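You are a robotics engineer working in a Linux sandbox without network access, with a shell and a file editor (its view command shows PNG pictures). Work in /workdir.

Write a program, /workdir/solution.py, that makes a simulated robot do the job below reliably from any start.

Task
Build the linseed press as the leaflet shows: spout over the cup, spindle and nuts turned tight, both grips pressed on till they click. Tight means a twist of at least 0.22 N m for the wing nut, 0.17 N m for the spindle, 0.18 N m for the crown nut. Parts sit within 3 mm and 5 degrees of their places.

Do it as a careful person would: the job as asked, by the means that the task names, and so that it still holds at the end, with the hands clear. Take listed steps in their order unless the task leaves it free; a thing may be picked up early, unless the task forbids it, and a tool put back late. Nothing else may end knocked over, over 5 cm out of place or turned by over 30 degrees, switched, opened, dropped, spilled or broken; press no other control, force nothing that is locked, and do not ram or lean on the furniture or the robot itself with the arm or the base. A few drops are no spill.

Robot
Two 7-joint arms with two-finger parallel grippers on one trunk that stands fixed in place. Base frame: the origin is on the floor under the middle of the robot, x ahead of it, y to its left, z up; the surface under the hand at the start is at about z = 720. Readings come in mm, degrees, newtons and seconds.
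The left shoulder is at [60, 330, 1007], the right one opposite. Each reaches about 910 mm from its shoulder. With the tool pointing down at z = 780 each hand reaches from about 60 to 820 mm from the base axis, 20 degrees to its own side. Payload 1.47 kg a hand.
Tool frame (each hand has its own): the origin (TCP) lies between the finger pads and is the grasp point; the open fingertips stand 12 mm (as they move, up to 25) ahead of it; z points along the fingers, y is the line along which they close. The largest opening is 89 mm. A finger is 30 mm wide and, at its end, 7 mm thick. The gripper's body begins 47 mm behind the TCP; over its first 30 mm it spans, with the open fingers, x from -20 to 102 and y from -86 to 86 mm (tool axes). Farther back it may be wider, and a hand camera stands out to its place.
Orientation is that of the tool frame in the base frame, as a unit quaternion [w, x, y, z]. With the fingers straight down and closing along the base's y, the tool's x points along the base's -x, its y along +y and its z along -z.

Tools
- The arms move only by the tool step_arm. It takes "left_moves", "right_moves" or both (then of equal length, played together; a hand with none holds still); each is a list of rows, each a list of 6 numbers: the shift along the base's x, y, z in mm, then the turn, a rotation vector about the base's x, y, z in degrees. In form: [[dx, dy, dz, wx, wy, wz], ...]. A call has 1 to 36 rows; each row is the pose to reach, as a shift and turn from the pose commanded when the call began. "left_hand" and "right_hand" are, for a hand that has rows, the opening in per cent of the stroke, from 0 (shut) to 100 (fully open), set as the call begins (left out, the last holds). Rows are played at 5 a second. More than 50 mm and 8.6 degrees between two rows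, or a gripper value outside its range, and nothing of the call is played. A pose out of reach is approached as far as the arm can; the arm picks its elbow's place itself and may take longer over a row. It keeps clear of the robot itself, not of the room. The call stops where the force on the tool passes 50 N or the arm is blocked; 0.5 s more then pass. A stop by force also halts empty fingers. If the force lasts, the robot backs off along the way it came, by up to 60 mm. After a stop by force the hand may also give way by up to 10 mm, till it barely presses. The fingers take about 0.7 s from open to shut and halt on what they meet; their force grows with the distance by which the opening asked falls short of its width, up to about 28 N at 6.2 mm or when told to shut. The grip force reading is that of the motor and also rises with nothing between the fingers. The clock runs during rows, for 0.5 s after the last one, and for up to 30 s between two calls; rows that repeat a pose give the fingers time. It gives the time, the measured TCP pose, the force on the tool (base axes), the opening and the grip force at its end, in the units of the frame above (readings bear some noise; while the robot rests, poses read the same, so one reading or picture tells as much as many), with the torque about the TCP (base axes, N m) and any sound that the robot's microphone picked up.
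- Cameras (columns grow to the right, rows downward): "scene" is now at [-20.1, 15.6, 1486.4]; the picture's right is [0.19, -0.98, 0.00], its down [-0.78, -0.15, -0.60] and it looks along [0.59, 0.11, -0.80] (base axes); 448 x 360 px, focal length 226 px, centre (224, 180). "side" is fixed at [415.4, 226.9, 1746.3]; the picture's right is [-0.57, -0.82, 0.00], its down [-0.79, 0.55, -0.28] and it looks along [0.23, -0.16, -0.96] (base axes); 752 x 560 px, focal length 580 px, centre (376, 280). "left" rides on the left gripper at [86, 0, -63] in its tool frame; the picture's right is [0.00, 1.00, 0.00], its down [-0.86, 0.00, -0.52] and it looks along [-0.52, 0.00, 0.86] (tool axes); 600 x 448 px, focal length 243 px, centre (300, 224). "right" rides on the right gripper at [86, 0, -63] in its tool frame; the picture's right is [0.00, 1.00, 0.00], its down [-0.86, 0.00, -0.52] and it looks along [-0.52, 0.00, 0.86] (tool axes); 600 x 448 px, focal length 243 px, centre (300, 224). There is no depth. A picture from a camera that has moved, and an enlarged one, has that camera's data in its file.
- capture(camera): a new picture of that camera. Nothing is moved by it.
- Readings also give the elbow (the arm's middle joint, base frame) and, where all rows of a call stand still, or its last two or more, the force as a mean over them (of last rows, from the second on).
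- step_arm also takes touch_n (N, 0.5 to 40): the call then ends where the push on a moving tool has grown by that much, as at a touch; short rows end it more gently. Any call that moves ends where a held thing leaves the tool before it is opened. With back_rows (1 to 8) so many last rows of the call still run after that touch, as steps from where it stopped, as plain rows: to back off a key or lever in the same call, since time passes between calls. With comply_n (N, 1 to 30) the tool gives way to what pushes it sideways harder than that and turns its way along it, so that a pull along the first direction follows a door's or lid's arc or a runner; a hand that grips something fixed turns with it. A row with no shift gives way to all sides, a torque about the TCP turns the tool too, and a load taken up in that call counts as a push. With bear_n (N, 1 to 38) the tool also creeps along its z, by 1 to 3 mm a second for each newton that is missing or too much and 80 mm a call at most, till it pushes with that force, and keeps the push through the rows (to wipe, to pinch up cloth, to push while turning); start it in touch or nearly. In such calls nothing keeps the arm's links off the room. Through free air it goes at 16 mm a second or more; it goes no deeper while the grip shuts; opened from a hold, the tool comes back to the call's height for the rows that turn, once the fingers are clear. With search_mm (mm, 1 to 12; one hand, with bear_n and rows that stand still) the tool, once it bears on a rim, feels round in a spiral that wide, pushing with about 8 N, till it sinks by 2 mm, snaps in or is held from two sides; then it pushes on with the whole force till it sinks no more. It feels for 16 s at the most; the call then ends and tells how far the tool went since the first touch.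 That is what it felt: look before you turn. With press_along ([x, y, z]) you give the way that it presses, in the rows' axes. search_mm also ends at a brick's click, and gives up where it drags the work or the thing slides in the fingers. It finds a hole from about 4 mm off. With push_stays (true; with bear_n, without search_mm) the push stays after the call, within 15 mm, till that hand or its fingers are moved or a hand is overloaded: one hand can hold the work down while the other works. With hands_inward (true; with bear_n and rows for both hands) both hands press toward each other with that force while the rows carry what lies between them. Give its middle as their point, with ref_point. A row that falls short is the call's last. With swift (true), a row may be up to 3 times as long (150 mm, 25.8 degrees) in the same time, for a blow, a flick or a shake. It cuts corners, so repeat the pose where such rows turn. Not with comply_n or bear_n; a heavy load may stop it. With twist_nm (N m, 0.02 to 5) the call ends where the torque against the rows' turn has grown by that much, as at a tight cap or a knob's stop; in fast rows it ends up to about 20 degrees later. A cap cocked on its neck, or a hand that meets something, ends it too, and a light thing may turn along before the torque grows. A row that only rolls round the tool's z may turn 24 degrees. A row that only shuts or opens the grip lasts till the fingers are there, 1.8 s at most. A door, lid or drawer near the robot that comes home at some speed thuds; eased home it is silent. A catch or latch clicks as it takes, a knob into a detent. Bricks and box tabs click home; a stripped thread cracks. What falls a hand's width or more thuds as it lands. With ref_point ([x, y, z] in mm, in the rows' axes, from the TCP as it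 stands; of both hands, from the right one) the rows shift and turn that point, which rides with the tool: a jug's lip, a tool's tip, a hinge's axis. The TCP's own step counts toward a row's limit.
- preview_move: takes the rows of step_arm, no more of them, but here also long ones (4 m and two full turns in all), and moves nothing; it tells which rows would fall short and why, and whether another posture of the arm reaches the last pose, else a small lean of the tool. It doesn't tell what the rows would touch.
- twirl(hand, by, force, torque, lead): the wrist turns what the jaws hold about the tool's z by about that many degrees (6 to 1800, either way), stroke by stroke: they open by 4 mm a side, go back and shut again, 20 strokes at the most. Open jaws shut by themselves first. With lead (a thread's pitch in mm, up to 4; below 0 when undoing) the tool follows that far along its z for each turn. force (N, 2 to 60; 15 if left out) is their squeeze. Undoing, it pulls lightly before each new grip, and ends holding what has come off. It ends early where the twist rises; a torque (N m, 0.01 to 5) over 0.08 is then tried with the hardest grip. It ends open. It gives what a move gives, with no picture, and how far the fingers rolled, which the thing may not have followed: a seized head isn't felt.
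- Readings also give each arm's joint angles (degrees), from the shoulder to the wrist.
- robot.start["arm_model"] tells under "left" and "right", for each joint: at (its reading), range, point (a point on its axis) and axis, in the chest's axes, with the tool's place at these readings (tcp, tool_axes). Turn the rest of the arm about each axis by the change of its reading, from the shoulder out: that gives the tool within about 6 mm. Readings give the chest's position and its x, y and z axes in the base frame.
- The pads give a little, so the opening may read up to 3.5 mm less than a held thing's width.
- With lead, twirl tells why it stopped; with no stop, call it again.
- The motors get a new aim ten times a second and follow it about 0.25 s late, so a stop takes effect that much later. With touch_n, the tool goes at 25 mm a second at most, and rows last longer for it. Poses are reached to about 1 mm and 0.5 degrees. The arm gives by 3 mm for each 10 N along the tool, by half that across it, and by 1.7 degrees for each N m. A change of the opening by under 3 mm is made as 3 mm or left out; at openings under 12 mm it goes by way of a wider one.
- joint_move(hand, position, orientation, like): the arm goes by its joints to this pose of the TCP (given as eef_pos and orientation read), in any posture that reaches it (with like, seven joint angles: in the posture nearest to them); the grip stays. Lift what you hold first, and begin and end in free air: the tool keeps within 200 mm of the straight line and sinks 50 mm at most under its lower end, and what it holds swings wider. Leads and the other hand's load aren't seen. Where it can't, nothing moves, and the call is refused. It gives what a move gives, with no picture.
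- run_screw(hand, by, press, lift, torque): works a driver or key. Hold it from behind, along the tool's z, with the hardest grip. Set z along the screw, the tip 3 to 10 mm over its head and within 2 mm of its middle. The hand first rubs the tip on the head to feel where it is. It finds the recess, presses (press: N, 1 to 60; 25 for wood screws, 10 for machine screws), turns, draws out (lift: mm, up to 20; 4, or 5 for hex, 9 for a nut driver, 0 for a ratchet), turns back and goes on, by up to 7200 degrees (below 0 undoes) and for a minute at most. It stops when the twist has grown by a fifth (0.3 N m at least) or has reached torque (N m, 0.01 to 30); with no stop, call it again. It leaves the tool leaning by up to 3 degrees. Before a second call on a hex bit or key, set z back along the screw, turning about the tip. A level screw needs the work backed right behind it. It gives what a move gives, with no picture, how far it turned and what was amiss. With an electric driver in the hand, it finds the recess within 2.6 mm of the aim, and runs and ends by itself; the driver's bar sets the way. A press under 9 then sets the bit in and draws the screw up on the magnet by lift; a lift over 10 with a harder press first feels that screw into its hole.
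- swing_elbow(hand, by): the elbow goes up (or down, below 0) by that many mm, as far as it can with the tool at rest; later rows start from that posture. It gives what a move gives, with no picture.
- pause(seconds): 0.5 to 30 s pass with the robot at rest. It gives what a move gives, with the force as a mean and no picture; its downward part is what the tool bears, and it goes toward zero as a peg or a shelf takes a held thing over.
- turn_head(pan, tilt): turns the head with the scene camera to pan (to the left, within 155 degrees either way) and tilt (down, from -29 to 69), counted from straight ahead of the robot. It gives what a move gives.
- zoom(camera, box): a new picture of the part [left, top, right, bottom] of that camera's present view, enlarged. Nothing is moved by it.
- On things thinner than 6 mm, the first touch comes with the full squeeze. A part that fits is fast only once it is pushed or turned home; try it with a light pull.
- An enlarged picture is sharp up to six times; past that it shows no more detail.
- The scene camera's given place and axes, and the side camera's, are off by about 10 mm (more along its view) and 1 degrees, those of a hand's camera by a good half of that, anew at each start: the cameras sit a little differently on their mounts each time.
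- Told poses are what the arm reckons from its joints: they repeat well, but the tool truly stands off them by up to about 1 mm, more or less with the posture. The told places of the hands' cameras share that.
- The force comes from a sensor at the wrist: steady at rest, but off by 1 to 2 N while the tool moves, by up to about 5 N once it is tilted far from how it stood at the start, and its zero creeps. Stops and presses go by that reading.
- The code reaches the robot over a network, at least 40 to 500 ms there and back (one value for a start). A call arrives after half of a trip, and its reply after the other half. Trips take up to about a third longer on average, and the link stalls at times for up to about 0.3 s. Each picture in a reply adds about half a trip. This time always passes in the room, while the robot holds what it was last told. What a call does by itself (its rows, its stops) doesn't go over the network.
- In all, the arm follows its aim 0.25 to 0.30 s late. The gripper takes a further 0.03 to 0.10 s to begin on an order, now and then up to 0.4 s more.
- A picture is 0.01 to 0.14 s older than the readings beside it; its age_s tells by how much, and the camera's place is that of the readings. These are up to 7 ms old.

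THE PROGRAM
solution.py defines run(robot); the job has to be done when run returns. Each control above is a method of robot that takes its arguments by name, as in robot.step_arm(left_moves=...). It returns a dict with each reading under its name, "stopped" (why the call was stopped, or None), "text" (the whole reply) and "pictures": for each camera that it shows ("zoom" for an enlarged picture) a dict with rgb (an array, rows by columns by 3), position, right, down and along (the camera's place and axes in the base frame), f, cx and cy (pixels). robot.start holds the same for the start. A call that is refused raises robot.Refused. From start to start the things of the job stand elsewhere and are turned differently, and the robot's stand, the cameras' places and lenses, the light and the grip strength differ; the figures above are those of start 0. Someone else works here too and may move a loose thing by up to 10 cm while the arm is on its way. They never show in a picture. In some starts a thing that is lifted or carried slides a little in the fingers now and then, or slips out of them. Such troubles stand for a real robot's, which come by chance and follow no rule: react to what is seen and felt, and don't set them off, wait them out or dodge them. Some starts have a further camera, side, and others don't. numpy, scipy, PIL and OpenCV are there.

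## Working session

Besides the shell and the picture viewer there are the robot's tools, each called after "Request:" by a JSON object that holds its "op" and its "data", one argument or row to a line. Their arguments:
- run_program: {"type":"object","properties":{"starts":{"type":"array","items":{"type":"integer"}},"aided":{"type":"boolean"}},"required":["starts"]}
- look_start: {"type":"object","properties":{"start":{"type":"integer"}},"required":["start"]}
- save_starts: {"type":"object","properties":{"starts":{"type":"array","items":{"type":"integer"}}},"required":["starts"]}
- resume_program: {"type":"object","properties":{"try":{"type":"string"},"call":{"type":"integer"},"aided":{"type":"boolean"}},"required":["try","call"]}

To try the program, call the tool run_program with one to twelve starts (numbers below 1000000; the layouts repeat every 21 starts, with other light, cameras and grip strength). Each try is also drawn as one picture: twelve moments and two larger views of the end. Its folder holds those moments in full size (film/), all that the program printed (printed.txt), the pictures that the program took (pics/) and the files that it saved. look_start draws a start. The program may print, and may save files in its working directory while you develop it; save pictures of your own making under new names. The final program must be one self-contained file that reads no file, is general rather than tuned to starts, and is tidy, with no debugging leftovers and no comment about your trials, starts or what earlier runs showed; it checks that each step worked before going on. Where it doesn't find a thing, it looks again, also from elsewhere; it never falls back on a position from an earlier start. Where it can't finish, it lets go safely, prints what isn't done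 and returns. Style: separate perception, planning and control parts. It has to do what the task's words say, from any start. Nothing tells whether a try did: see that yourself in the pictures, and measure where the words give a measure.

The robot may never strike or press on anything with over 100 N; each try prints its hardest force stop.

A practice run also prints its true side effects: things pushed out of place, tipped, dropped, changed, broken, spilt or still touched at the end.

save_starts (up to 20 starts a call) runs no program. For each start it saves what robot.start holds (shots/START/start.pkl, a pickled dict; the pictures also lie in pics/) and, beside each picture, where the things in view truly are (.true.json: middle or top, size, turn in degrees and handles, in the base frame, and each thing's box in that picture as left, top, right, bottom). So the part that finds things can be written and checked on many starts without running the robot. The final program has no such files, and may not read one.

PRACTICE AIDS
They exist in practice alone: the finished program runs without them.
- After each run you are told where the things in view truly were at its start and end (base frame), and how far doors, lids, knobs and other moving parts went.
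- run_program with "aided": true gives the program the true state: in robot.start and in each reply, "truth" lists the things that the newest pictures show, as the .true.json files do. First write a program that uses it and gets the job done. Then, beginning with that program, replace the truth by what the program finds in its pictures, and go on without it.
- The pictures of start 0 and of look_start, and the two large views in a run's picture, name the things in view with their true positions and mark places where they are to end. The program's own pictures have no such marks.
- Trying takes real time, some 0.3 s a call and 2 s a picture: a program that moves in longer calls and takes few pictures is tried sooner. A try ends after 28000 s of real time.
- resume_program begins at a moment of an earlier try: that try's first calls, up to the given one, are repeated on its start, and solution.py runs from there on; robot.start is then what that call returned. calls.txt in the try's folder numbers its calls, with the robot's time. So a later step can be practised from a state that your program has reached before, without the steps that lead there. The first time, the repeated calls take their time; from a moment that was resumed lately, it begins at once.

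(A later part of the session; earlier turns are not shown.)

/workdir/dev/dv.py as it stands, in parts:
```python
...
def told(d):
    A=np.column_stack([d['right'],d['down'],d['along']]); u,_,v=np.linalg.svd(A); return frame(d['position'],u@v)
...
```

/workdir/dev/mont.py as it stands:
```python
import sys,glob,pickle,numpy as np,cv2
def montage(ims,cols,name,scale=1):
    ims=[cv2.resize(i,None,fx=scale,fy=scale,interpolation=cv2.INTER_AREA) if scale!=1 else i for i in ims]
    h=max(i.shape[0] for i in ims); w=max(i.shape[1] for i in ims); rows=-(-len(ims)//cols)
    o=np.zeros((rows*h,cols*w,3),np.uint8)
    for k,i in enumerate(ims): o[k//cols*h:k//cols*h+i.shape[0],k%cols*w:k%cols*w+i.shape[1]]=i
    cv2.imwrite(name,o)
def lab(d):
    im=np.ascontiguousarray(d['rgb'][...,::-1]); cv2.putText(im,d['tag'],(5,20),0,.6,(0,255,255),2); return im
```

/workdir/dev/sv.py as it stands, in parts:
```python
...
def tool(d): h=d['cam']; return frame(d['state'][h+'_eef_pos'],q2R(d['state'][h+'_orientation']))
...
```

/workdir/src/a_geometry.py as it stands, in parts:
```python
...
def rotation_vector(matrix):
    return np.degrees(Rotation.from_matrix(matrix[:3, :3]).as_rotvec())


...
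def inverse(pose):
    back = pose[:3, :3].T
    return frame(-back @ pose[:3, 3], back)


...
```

```bash
cd /workdir && cat dev/xl.py dev/dv.py dev/sv.py
```

```text
import numpy as np, cv2, time, pickle
from scipy.spatial.transform import Rotation as Rot
def q2R(q): return Rot.from_quat([q[1],q[2],q[3],q[0]]).as_matrix()
def R2q(R):
    q=Rot.from_matrix(R).as_quat(); return [float(q[3]),float(q[0]),float(q[1]),float(q[2])]
def rv(v): return Rot.from_rotvec(np.radians(v)).as_matrix()
DOWN=np.diag([-1.,1,-1])
def down(yaw=0,pitch=0): return rv([0,0,yaw])@rv([0,pitch,0])@DOWN
class X:
    def __init__(s,robot):
        s.r=robot; s.last=robot.start; s.log=[]
    def pose(s,h): return np.array(s.last[h+'_eef_pos'],float), q2R(s.last[h+'_orientation'])
    def call(s,name,**k):
        t=time.time(); r=getattr(s.r,name)(**k)
        if 'left_eef_pos' in r: s.last=r
        s.dt=time.time()-t
        return r
    def rows(s,h,p,R,step=40,ang=7.5):
        p0,R0=s.pose(h); d=np.array(p,float)-p0; w=np.degrees(Rot.from_matrix(R@R0.T).as_rotvec())
        n=int(max(1,np.ceil(np.linalg.norm(d)/step),np.ceil(np.linalg.norm(w)/ang)))
        return [[float(v) for v in np.r_[d,w]*(i+1)/n] for i in range(n)]
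    def go(s,h,p,R=None,step=40,grip=None,**k):
        if R is None: R=s.pose(h)[1]
        while True:
            rows=s.rows(h,p,R,step); kk=dict(k); kk[h+'_moves']=rows[:36]
            if grip is not None: kk[h+'_hand']=grip
            r=s.call('step_arm',**kk)
            if len(rows)<=36 or r['stopped']: break
        if r['stopped']: print('stopped',r['stopped'])
        return r
    def grip(s,h,g):
        return s.call('step_arm',**{h+'_moves':[[0]*6],h+'_hand':g})
    def pic(s,cam,box=None,tag=''):
        if box is not None and (box[2]-box[0]<20 or box[3]-box[1]<20): return None
        r=s.r.capture(camera=cam) if box is None else s.r.zoom(camera=cam,box=[int(v) for v in box])
        p=r['pictures'][cam if box is None else 'zoom']
        d=dict(p); d.update(tag=tag,cam=cam,state={k:v for k,v in s.last.items() if k not in('pictures','text','arm_model')},truth=r.get('truth'))
        s.log.append(d); return p
    def save(s,name='log.pkl'): pickle.dump(s.log,open(name,'wb'))

def axrot(a,t):
    x,y,z=a; c,s=np.cos(t),np.sin(t); C=1-c
    return np.array([[c+x*x*C,x*y*C-z*s,x*z*C+y*s],[y*x*C+z*s,c+y*y*C,y*z*C-x*s],[z*x*C-y*s,z*y*C+x*s,c+z*z*C]])
class Kin:
    def __init__(s,start,h):
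        m=start['arm_model'][h]; s.q0=np.array(m['at']); s.lim=np.array(m['range'])
        c=np.array(start['chest position']); A=np.array(start['chest axes']).T
        s.pt=np.array(m['point'])@A.T+c; s.ax=np.array(m['axis'])@A.T; s.ax/=np.linalg.norm(s.ax,axis=1)[:,None]
        s.tcp=A@np.array(m['tcp'])+c; s.R=A@np.array(m['tool_axes']).T
    def fk(s,q):
        R=np.eye(3); t=np.zeros(3); P=[];Ax=[]
        for i in range(7):
            P.append(R@s.pt[i]+t); Ax.append(R@s.ax[i])
            Q=axrot(s.ax[i],np.radians(q[i]-s.q0[i])); t=t+R@(s.pt[i]-Q@s.pt[i]); R=R@Q
        return R@s.tcp+t,R@s.R,np.array(P),np.array(Ax)
    def ik(s,p,R,q=None):
        d=np.array(p)-s.pt[0]; az=np.degrees(np.arctan2(d[1],d[0]))
        best=None
        for j7 in ((0,120,-120) if q is None else (None,)):
            qq=np.array([az*s.ax[0][2],0,0,90,0,80,j7],float) if q is None else np.array(q,float)
            for it in range(80):
                pp,RR,P,A=s.fk(qq)
                e=np.r_[(p-pp)/300,Rot.from_matrix(R@RR.T).as_rotvec()]
                J=np.vstack([np.cross(A,pp-P).T/300,A.T])
                Ji=J.T@np.linalg.inv(J@J.T+1e-4*np.eye(6))
                z=np.zeros(7); z[2]=-np.radians(qq[2])*.5
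                dq=Ji@e+(np.eye(7)-Ji@J)@z
                dq*=min(1,.3/np.abs(dq).max()); qq=np.clip(qq+np.degrees(dq),s.lim[:,0]+3,s.lim[:,1]-3)
                if np.abs(dq).max()<1e-4: break
            err=np.linalg.norm(e)*300
            if best is None or err<best[0]-.5: best=(err,qq)
        return best
def jm(x,h,p,R):
    k=Kin(x.r.start if 'arm_model' in x.r.start else x.start0,h); err,q=k.ik(np.array(p,float),R)
    if err>2: print('ik err',err,p)
    r=x.call('joint_move',hand=h,position=[float(v) for v in p],orientation=R2q(R),like=[float(v) for v in q])
    return r
def box_at(p,P,half):
    d=np.array(P)-p['position']; z=d@p['along']; u=p['cx']+p['f']*(d@p['right'])/z; v=p['cy']+p['f']*(d@p['down'])/z
    h=max(half*p['f']/z,37); H,W=p['rgb'].shape[:2]
    return [max(0,u-h*1.34),max(0,v-h),min(W,u+h*1.34),min(H,v+h)]
import sys,glob,pickle,time,json,numpy as np,cv2
sys.path.insert(0,'/workdir/dev')
from mont import montage
np.set_printoptions(precision=2,suppress=True,linewidth=200)
for f in sorted(glob.glob('/workdir/src/*.py')): exec(compile(open(f).read(),f,'exec'))
def q2R(q): return Rotation.from_quat([q[1],q[2],q[3],q[0]]).as_matrix()
def told(d):
    A=np.column_stack([d['right'],d['down'],d['along']]); u,_,v=np.linalg.svd(A); return frame(d['position'],u@v)
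def draw(view,items,gamma=.7,scale=1,label=''):
    im=np.ascontiguousarray((255*(view.rgb[...,::-1]/255.)**gamma).astype(np.uint8))
    if scale!=1: im=cv2.resize(im,None,fx=scale,fy=scale,interpolation=cv2.INTER_CUBIC)
    for shape,pose in items:
        o=Outline(view,shape,pose)
        if not len(o): continue
        a=o.agreement()
        for p,s in zip(o.pixels,a):
            cv2.circle(im,tuple(np.round(((p+.5)*scale-.5)*8).astype(int)),7,(0,255,0) if s>.5 else (0,0,255),-1,cv2.LINE_AA,3)
    cv2.putText(im,label,(5,18),0,.55,(0,255,255),2)
    return im
exec(open('/workdir/dev/dv.py').read())
FP=pickle.load(open('/workdir/dev/fing2.pkl','rb'))[1]; FP.update({k:v for k,v in pickle.load(open('/workdir/dev/fing.pkl','rb')).items() if k not in FP})
def tool(d): h=d['cam']; return frame(d['state'][h+'_eef_pos'],q2R(d['state'][h+'_orientation']))
def survey(s):
    L=pickle.load(open(f'/workdir/runs/011_start{s}/log.pkl','rb')); out=[]
    for d in L:
        if d['tag'][:4] in('tile','full'):
            v=View(d,tool(d)@shift(0,0,.4)@inverse(FP[s,d['cam']])@CAMERA_MOUNT,[(finger_shape(88.8),tool(d))]); v.tag=d['tag']; out.append(v)
    return out
NAMES={'press base':BASE,'catch cup':CUP,'drip pan':PAN,'drain plate':PLATE,'cage ring':RING,'linseed puck':PUCK,'press piston':PISTON,'pillar':PILLAR,'crosshead':CROSSHEAD,'thick washer':WASHER,'wing nut':WING_NUT,'turning bar':BAR}
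def truth(s):
    tr={}
    for f in glob.glob(f'/workdir/shots/{s%21}/pics/*.true.json'):
        j=json.load(open(f)); j=j if isinstance(j,list) else j['things']
        for t in j: tr[t['name'],tuple(t['centre'])]=t
    o=[]
    for (n,c),t in tr.items():
        k=NAMES[n]; p=k.resting(c[0],c[1],t.get('yaw',0))
        if k is PILLAR: p=moved(p,12*Z)
        o.append((k,p))
    return o

def stations(s):
    L=pickle.load(open(f'/workdir/runs/011_start{s}/log.pkl','rb'))
    for tag in dict.fromkeys(d['tag'] for d in L if d['tag'][:4]=='tile'):
        t=[d for d in L if d['tag']==tag]; d=stitched([[t[0],t[2]],[t[1],t[3]]])
        yield View(d,tool(d)@shift(0,0,.4)@inverse(FP[s,d['cam']])@CAMERA_MOUNT,[(finger_shape(88.8),tool(d))])
def plan_view(views,low=(200,-600),high=(1000,600),cell=1.4,z=730):
    acc=0;w=0
    for v in views:
        im=from_above(v,(255*(v.rgb[...,::-1]/255.)**.7).astype(np.uint8),z,low,high,cell).astype(float); m=from_above(v,np.ones(v.size[::-1],np.uint8),z,low,high,cell)==1
        g=np.mgrid[0:im.shape[0],0:im.shape[1]]*cell; ww=m*np.exp(-((g[0]+low[0]-v.eye[0]-30)**2+(g[1]+low[1]-v.eye[1])**2)/4000.)+1e-60*m
        acc=acc+im*ww[...,None]; w=w+ww
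    im=np.ascontiguousarray((acc/np.maximum(w,1e-200)[...,None]).astype(np.uint8)[::-1,::-1]); 
    return im,lambda p:(int(im.shape[1]-(p[1]-low[1])/cell),int(im.shape[0]-(p[0]-low[0])/cell))
```

```bash
cd /workdir && cat dev/f3.py dev/e4.py dev/mont.py solution.py; ls runs/009_start0 runs/011_start0 pics start0/pics; cat runs/011_start0/calls.txt | head -40
```

```text
exec(open('/workdir/dev/g0.py').read())
def tip(w): return np.sqrt(55**2-(w/2-9)**2)-30.04
def fingers(w,gap=0,pt=2,px=14.7,pz0=1.7,pz1=39,pr=2.8,t=7,X0=15.8,z1=40,r=4.3,bx=8,bt=14,bz=11.3,dz=0):
    out=[]
    for s in (0,180):
        F=turn(z=s)@shift(0,w/2+gap,tip(w)+dz*(w/88))@turn(x=90)  # local x=x, y=z, z=-y
        out.append(Prism(rounded([(-px,-pz1),(px,-pz1),(px,-pz0),(-px,-pz0)],pr),-pt,0,F))
        R=rounded([(-X0,-z1),(X0,-z1),(X0,0),(-X0,0)],r)
        out.append(Prism([(-X0,-z1),(X0,-z1)]+R[10:],-t,-pt,F))
        out.append(block((-bx,bx),(-40,-bz),(-bt,-t),F))
        out.append(block((-12,12),(-50,-33),(-25,-7.5),F,drawn=False))
        out.append(block((-8,8),(-50,-40.5),(-25,-3),F,drawn=False))
    return Shape(*out)
if __name__=='__main__':
  F=pickle.load(open('/tmp/fing.pkl','rb')); del F[7,'right']
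  V=[];W=[];P=[];G=[];keys=[]
  for s in (0,1,2,3,4,5,6,7):
    L=pickle.load(open(f'/workdir/runs/011_start{s}/log.pkl','rb'))
    for h in ('left','right'):
        if (s,h) not in F: continue
        ds=[d for d in L if d['tag'].startswith('fing '+h)]; ws=[d['state'][h+'_gripper_width'] for d in ds]
        V+=[View(d,MOUNT) for d in ds];W+=ws;P+=[F[s,h]]*5;G+=[len(keys)]*5;keys.append((s,h))
  print(W[::5],W[2::5],W[4::5])
  par,P=fitgen(lambda k,**p:fingers(W[k],**p),dict(gap=0,pt=2,px=14.7,pz0=1.7,pz1=39,pr=2.8,t=7,X0=15.8,z1=40,r=4.3,bx=8,bt=14,bz=11.3,dz=0),V,P,G,[3,3,3,1,1,1],(4,3,2,1.5,1,1))
  for k,p in zip(keys,P[::5]): print(k,p[:3,3],rotation_vector(p))
  print(np.mean([np.r_[p[:3,3],rotation_vector(p)] for p in P[::5]],0))
  pickle.dump((par,dict(zip(keys,P[::5]))),open('/tmp/fing2.pkl','wb'))
CAM=np.array([86,0,-63.]); CR=np.array([[0,1,0],[-.8556,0,-.5176],[-.5176,0,.8556]])
def nomcam(x,h):
    p,R=x.pose(h); return dict(position=p+R@CAM,right=R@CR[0],down=R@CR[1],along=R@CR[2],f=242.9,cx=300,cy=224,rgb=np.zeros((448,600)))
def run(robot):
    x=X(robot)
    def campose(c,az=0,pitch=18):
        R=down(180+az)@rv([0,pitch,0]); return np.array(c)-R@CAM,R
    for h,sg in (('left',1),('right',-1)):
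        p,R=x.pose(h); x.go(h,[p[0],p[1],1080])
    for cx in (440,750):
      for h,sg in (('left',1),('right',-1)):
        p,R=campose([cx,240*sg,1170]); jm(x,h,p,R)
      for h in ('left','right'):
        x.pic(h,None,tag=f'full {h} {cx}')
        for i in (0,1):
            for j in (0,1): x.pic(h,[100+200*i,10+149*j,300+200*i,159+149*j],tag=f'tile {h} {cx}')
    for g in (100,55,12):
        x.call('step_arm',left_moves=[[0]*6]*2,right_moves=[[0]*6]*2,left_hand=g,right_hand=g)
        for h in ('left','right'):
            if g==100:
                x.pic(h,[70,265,290,429],tag=f'fing {h} {g}'); x.pic(h,[310,265,530,429],tag=f'fing {h} {g}')
            elif g==55:
                x.pic(h,[140,250,340,399],tag=f'fing {h} {g}'); x.pic(h,[260,250,460,399],tag=f'fing {h} {g}')
            else: x.pic(h,[200,245,400,394],tag=f'fing {h} {g}')
    x.call('step_arm',left_moves=[[0]*6]*2,right_moves=[[0]*6]*2,left_hand=100,right_hand=100)
    b=[t for t in robot.start['truth'] if t['name']=='press base'][0]; P=np.array(b['centre']); P[2]=760
    if abs(b['yaw']+90)<10:
      for h,sg in (('left',1),('right',-1)):
        jm(x,'right' if h=='left' else 'left',[400,-400*sg,1080],down(180))
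        az=np.degrees(np.arctan2(P[1]-330*sg,P[0]-60))
        for i,(yw,pi,dx,dy,z) in enumerate([(180,0,0,0,950),(180,25,-70,60,980),(180,20,-50,-60,1020),(90,0,0,0,960),(270,0,0,0,960),(40,0,-40,0,1000)]):
            R=down(az+yw)@rv([0,pi,0]); T=np.r_[P[:2]+(rv([0,0,az])@[dx,dy,0])[:2],z]
            if i==0: jm(x,h,T,R)
            else: x.go(h,T,R)
            x.call('pause',seconds=.5)
            x.pic(h,box_at(nomcam(x,h),P,110),tag=f'base {h} {i}')
        x.go(h,T+[0,0,60])
    x.save()
import sys,glob,pickle,numpy as np,cv2
def montage(ims,cols,name,scale=1):
    ims=[cv2.resize(i,None,fx=scale,fy=scale,interpolation=cv2.INTER_AREA) if scale!=1 else i for i in ims]
    h=max(i.shape[0] for i in ims); w=max(i.shape[1] for i in ims); rows=-(-len(ims)//cols)
    o=np.zeros((rows*h,cols*w,3),np.uint8)
    for k,i in enumerate(ims): o[k//cols*h:k//cols*h+i.shape[0],k%cols*w:k%cols*w+i.shape[1]]=i
    cv2.imwrite(name,o)
def lab(d):
    im=np.ascontiguousarray(d['rgb'][...,::-1]); cv2.putText(im,d['tag'],(5,20),0,.6,(0,255,255),2); return im
import numpy as np, cv2, time, pickle
from scipy.spatial.transform import Rotation as Rot
def q2R(q): return Rot.from_quat([q[1],q[2],q[3],q[0]]).as_matrix()
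def R2q(R):
    q=Rot.from_matrix(R).as_quat(); return [float(q[3]),float(q[0]),float(q[1]),float(q[2])]
def rv(v): return Rot.from_rotvec(np.radians(v)).as_matrix()
DOWN=np.diag([-1.,1,-1])
def down(yaw=0,pitch=0): return rv([0,0,yaw])@rv([0,pitch,0])@DOWN
class X:
    def __init__(s,robot):
        s.r=robot; s.last=robot.start; s.log=[]
    def pose(s,h): return np.array(s.last[h+'_eef_pos'],float), q2R(s.last[h+'_orientation'])
    def call(s,name,**k):
        t=time.time(); r=getattr(s.r,name)(**k)
        if 'left_eef_pos' in r: s.last=r
        s.dt=time.time()-t
        return r
    def rows(s,h,p,R,step=40,ang=7.5):
        p0,R0=s.pose(h); d=np.array(p,float)-p0; w=np.degrees(Rot.from_matrix(R@R0.T).as_rotvec())
        n=int(max(1,np.ceil(np.linalg.norm(d)/step),np.ceil(np.linalg.norm(w)/ang)))
        return [[float(v) for v in np.r_[d,w]*(i+1)/n] for i in range(n)]
    def go(s,h,p,R=None,step=40,grip=None,**k):
        if R is None: R=s.pose(h)[1]
        while True:
            rows=s.rows(h,p,R,step); kk=dict(k); kk[h+'_moves']=rows[:36]
            if grip is not None: kk[h+'_hand']=grip
            r=s.call('step_arm',**kk)
            if len(rows)<=36 or r['stopped']: break
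        if r['stopped']: print('stopped',r['stopped'])
        return r
    def grip(s,h,g):
        return s.call('step_arm',**{h+'_moves':[[0]*6],h+'_hand':g})
    def pic(s,cam,box=None,tag=''):
        if box is not None and (box[2]-box[0]<20 or box[3]-box[1]<20): return None
        r=s.r.capture(camera=cam) if box is None else s.r.zoom(camera=cam,box=[int(v) for v in box])
        p=r['pictures'][cam if box is None else 'zoom']
        d=dict(p); d.update(tag=tag,cam=cam,state={k:v for k,v in s.last.items() if k not in('pictures','text','arm_model')},truth=r.get('truth'))
        s.log.append(d); return p
    def save(s,name='log.pkl'): pickle.dump(s.log,open(name,'wb'))

def axrot(a,t):
    x,y,z=a; c,s=np.cos(t),np.sin(t); C=1-c
    return np.array([[c+x*x*C,x*y*C-z*s,x*z*C+y*s],[y*x*C+z*s,c+y*y*C,y*z*C-x*s],[z*x*C-y*s,z*y*C+x*s,c+z*z*C]])
class Kin:
    def __init__(s,start,h):
        m=start['arm_model'][h]; s.q0=np.array(m['at']); s.lim=np.array(m['range'])
        c=np.array(start['chest position']); A=np.array(start['chest axes']).T
        s.pt=np.array(m['point'])@A.T+c; s.ax=np.array(m['axis'])@A.T; s.ax/=np.linalg.norm(s.ax,axis=1)[:,None]
        s.tcp=A@np.array(m['tcp'])+c; s.R=A@np.array(m['tool_axes']).T
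    def fk(s,q):
        R=np.eye(3); t=np.zeros(3); P=[];Ax=[]
        for i in range(7):
            P.append(R@s.pt[i]+t); Ax.append(R@s.ax[i])
            Q=axrot(s.ax[i],np.radians(q[i]-s.q0[i])); t=t+R@(s.pt[i]-Q@s.pt[i]); R=R@Q
        return R@s.tcp+t,R@s.R,np.array(P),np.array(Ax)
    def ik(s,p,R,q=None):
        d=np.array(p)-s.pt[0]; az=np.degrees(np.arctan2(d[1],d[0]))
        best=None
        for j7 in ((0,120,-120) if q is None else (None,)):
            qq=np.array([az*s.ax[0][2],0,0,90,0,80,j7],float) if q is None else np.array(q,float)
            for it in range(80):
                pp,RR,P,A=s.fk(qq)
                e=np.r_[(p-pp)/300,Rot.from_matrix(R@RR.T).as_rotvec()]
                J=np.vstack([np.cross(A,pp-P).T/300,A.T])
                Ji=J.T@np.linalg.inv(J@J.T+1e-4*np.eye(6))
                z=np.zeros(7); z[2]=-np.radians(qq[2])*.5
                dq=Ji@e+(np.eye(7)-Ji@J)@z
                dq*=min(1,.3/np.abs(dq).max()); qq=np.clip(qq+np.degrees(dq),s.lim[:,0]+3,s.lim[:,1]-3)
                if np.abs(dq).max()<1e-4: break
            err=np.linalg.norm(e)*300
            if best is None or err<best[0]-.5: best=(err,qq)
        return best
def jm(x,h,p,R):
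    k=Kin(x.r.start if 'arm_model' in x.r.start else x.start0,h); err,q=k.ik(np.array(p,float),R)
    if err>2: print('ik err',err,p)
    r=x.call('joint_move',hand=h,position=[float(v) for v in p],orientation=R2q(R),like=[float(v) for v in q])
    return r
def box_at(p,P,half):
    d=np.array(P)-p['position']; z=d@p['along']; u=p['cx']+p['f']*(d@p['right'])/z; v=p['cy']+p['f']*(d@p['down'])/z
    h=max(half*p['f']/z,37); H,W=p['rgb'].shape[:2]
    return [max(0,u-h*1.34),max(0,v-h),min(W,u+h*1.34),min(H,v+h)]
CAM=np.array([86,0,-63.]); CR=np.array([[0,1,0],[-.8556,0,-.5176],[-.5176,0,.8556]])
def nomcam(x,h):
    p,R=x.pose(h); return dict(position=p+R@CAM,right=R@CR[0],down=R@CR[1],along=R@CR[2],f=242.9,cx=300,cy=224,rgb=np.zeros((448,600)))
def run(robot):
    x=X(robot)
    def campose(c,az=0,pitch=18):
        R=down(180+az)@rv([0,pitch,0]); return np.array(c)-R@CAM,R
    for h,sg in (('left',1),('right',-1)):
        p,R=x.pose(h); x.go(h,[p[0],p[1],1080])
    for cx in (440,750):
      for h,sg in (('left',1),('right',-1)):
        p,R=campose([cx,240*sg,1170]); jm(x,h,p,R)
      for h in ('left','right'):
        x.pic(h,None,tag=f'full {h} {cx}')
        for i in (0,1):
            for j in (0,1): x.pic(h,[100+200*i,10+149*j,300+200*i,159+149*j],tag=f'tile {h} {cx}')
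    for g in (100,55,12):
        x.call('step_arm',left_moves=[[0]*6]*2,right_moves=[[0]*6]*2,left_hand=g,right_hand=g)
        for h in ('left','right'):
            if g==100:
                x.pic(h,[70,265,290,429],tag=f'fing {h} {g}'); x.pic(h,[310,265,530,429],tag=f'fing {h} {g}')
            elif g==55:
                x.pic(h,[140,250,340,399],tag=f'fing {h} {g}'); x.pic(h,[260,250,460,399],tag=f'fing {h} {g}')
            else: x.pic(h,[200,245,400,394],tag=f'fing {h} {g}')
    x.call('step_arm',left_moves=[[0]*6]*2,right_moves=[[0]*6]*2,left_hand=100,right_hand=100)
    b=[t for t in robot.start['truth'] if t['name']=='press base'][0]; P=np.array(b['centre']); P[2]=760
    if abs(b['yaw']+90)<10:
      for h,sg in (('left',1),('right',-1)):
        jm(x,'right' if h=='left' else 'left',[400,-400*sg,1080],down(180))
        az=np.degrees(np.arctan2(P[1]-330*sg,P[0]-60))
        for i,(yw,pi,dx,dy,z) in enumerate([(180,0,0,0,950),(180,25,-70,60,980),(180,20,-50,-60,1020),(90,0,0,0,960),(270,0,0,0,960),(40,0,-40,0,1000)]):
            R=down(az+yw)@rv([0,pi,0]); T=np.r_[P[:2]+(rv([0,0,az])@[dx,dy,0])[:2],z]
            if i==0: jm(x,h,T,R)
            else: x.go(h,T,R)
            x.call('pause',seconds=.5)
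            x.pic(h,box_at(nomcam(x,h),P,110),tag=f'base {h} {i}')
        x.go(h,T+[0,0,60])
    x.save()
pics:

runs/009_start0:
calls.txt
film
film.png
log.pkl
pics
printed.txt
solution.py

runs/011_start0:
calls.txt
film
film.png
log.pkl
pics
printed.txt
solution.py

start0/pics:
000_left.json
000_left.png
000_right.json
000_right.png
000_scene.json
000_scene.png
000_side.json
000_side.png
1 0.8 s step_arm
2 1.6 s step_arm
3 5.8 s joint_move
4 9.7 s joint_move
5 9.7 s capture
6 9.8 s zoom
7 9.9 s zoom
8 9.9 s zoom
9 10.0 s zoom
10 10.1 s capture
11 10.2 s zoom
12 10.3 s zoom
13 10.4 s zoom
14 10.5 s zoom
15 12.4 s joint_move
16 14.6 s joint_move
17 14.7 s capture
18 14.7 s zoom
19 14.8 s zoom
20 14.9 s zoom
21 15.0 s zoom
22 15.1 s capture
23 15.2 s zoom
24 15.2 s zoom
25 15.3 s zoom
26 15.4 s zoom
27 16.4 s step_arm
28 16.4 s zoom
29 16.5 s zoom
30 16.6 s zoom
31 16.7 s zoom
32 18.1 s step_arm
33 18.1 s zoom
34 18.2 s zoom
35 18.3 s zoom
36 18.4 s zoom
37 19.8 s step_arm
38 19.8 s zoom
39 19.9 s zoom
40 21.5 s step_arm
```

View /workdir/start0/pics/000_side.png

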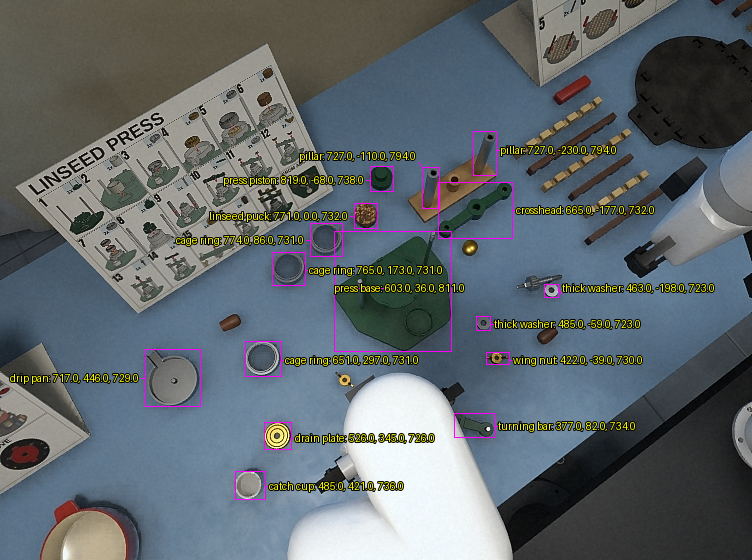

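View /workdir/start0/pics/000_scene.png

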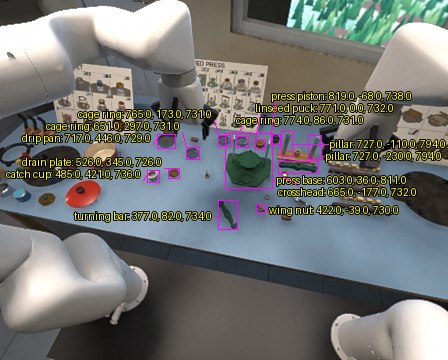

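```bash
cd /workdir && cat > /tmp/a.py <<'E'
exec(open('/workdir/dev/sv.py').read())
L=pickle.load(open('runs/011_start0/log.pkl','rb'))
for d in L[::3]:
    m=inverse(tool(d))@told(d)
    print(d['tag'],m[:3,3],rotation_vector(inverse(CAMERA_MOUNT)@m),d['f'],d['cx'],d['cy'],d['age_s'])
print(repr(L[0]['right']),L[0]['position'])
s=pickle.load(open('shots/0/start.pkl','rb'))
print({k:v for k,v in s['arm_model']['right'].items()})
print({k:(v['f'],v['cx'],v['cy']) for k,v in s['pictures'].items()})
E
python3 /tmp/a.py; nproc; free -m
```

```text
full left 440 [ 86.71   0.35 -62.71] [ 0.04  0.06 -0.03] 242.9 300.0 224.0 0.111
tile left 440 [ 86.71   0.35 -62.71] [ 0.04  0.06 -0.03] 728.7 0.0 642.5 0.127
tile right 440 [ 87.6   -0.55 -62.45] [-0.03  0.09 -0.02] 728.7 600.0 642.5 0.122
tile right 440 [ 87.63  -0.65 -62.54] [-0.03  0.09 -0.03] 728.7 0.0 195.5 0.115
tile left 750 [ 86.59   0.65 -62.64] [ 0.03  0.07 -0.02] 728.7 600.0 195.5 0.112
full right 750 [ 87.51  -0.5  -62.71] [0.11 0.11 0.09] 242.9 300.0 224.0 0.108
tile right 750 [ 87.51  -0.5  -62.71] [0.11 0.11 0.09] 728.7 0.0 642.5 0.114
fing left 100 [ 86.62   0.45 -62.74] [ 0.03  0.06 -0.02] 662.5 -27.3 -111.5 0.116
fing left 55 [ 86.62   0.55 -62.74] [ 0.03  0.06 -0.02] 728.7 480.0 -77.5 0.12
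fing right 55 [ 87.66  -0.5  -62.64] [-0.    0.11  0.09] 728.7 120.0 -77.5 0.116
base left 0 [ 86.82  -0.08 -62.46] [-0.01  0.11  0.04] 533.9 298.9 341.6 0.121
base left 3 [ 86.    -0.57 -63.03] [ 0.04 -0.    0.  ] 546.9 303.4 351.2 0.117
base right 0 [ 87.98   0.53 -62.95] [-0.11  0.06  0.05] 530.9 302.2 343.1 0.105
base right 3 [ 86.49  -1.68 -63.19] [ 0.09  0.04 -0.07] 547.9 300.0 352.6 0.113
array([-0., -1.,  0.]) [ 440.5  239.4 1170. ]
{'at': [79.46, -32.94, -45.4, 119.14, -22.78, 85.65, -139.17], 'range': [[-175.0, 175.0], [-116.0, 118.0], [-175.0, 175.0], [-3.0, 181.0], [-175.0, 175.0], [-95.0, 178.0], [-175.0, 175.0]], 'point': [[60.0, -330.0, 0.0], [60.0, -330.0, 0.0], [30.8, -486.6, 245.9], [73.3, -463.0, 265.9], [355.2, -258.8, 311.4], [355.2, -258.8, 311.4], [412.7, -208.9, 214.4]], 'axis': [[0.0, 0.0, 1.0], [-0.9831, 0.183, 0.0], [-0.0995, -0.5346, 0.8392], [-0.581, 0.7159, 0.3871], [0.754, 0.6526, -0.0752], [-0.6544, 0.7562, 0.001], [-0.0002, 0.0012, -1.0]], 'slides': [False, False, False, False, False, False, False], 'tcp': [412.7, -208.8, 64.7], 'tool_axes': [[-1.0, -0.0007, 0.0002], [-0.0007, 1.0, 0.0012], [-0.0002, 0.0012, -1.0]]}
{'scene': (226.5, 224.0, 180.0), 'right': (242.9, 300.0, 224.0), 'left': (242.9, 300.0, 224.0), 'side': (580.3, 376.0, 280.0)}
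2
               total        used        free      shared  buff/cache   available
Mem:            3984         359        3543          13         303        3625
Swap:              0           0           0
```

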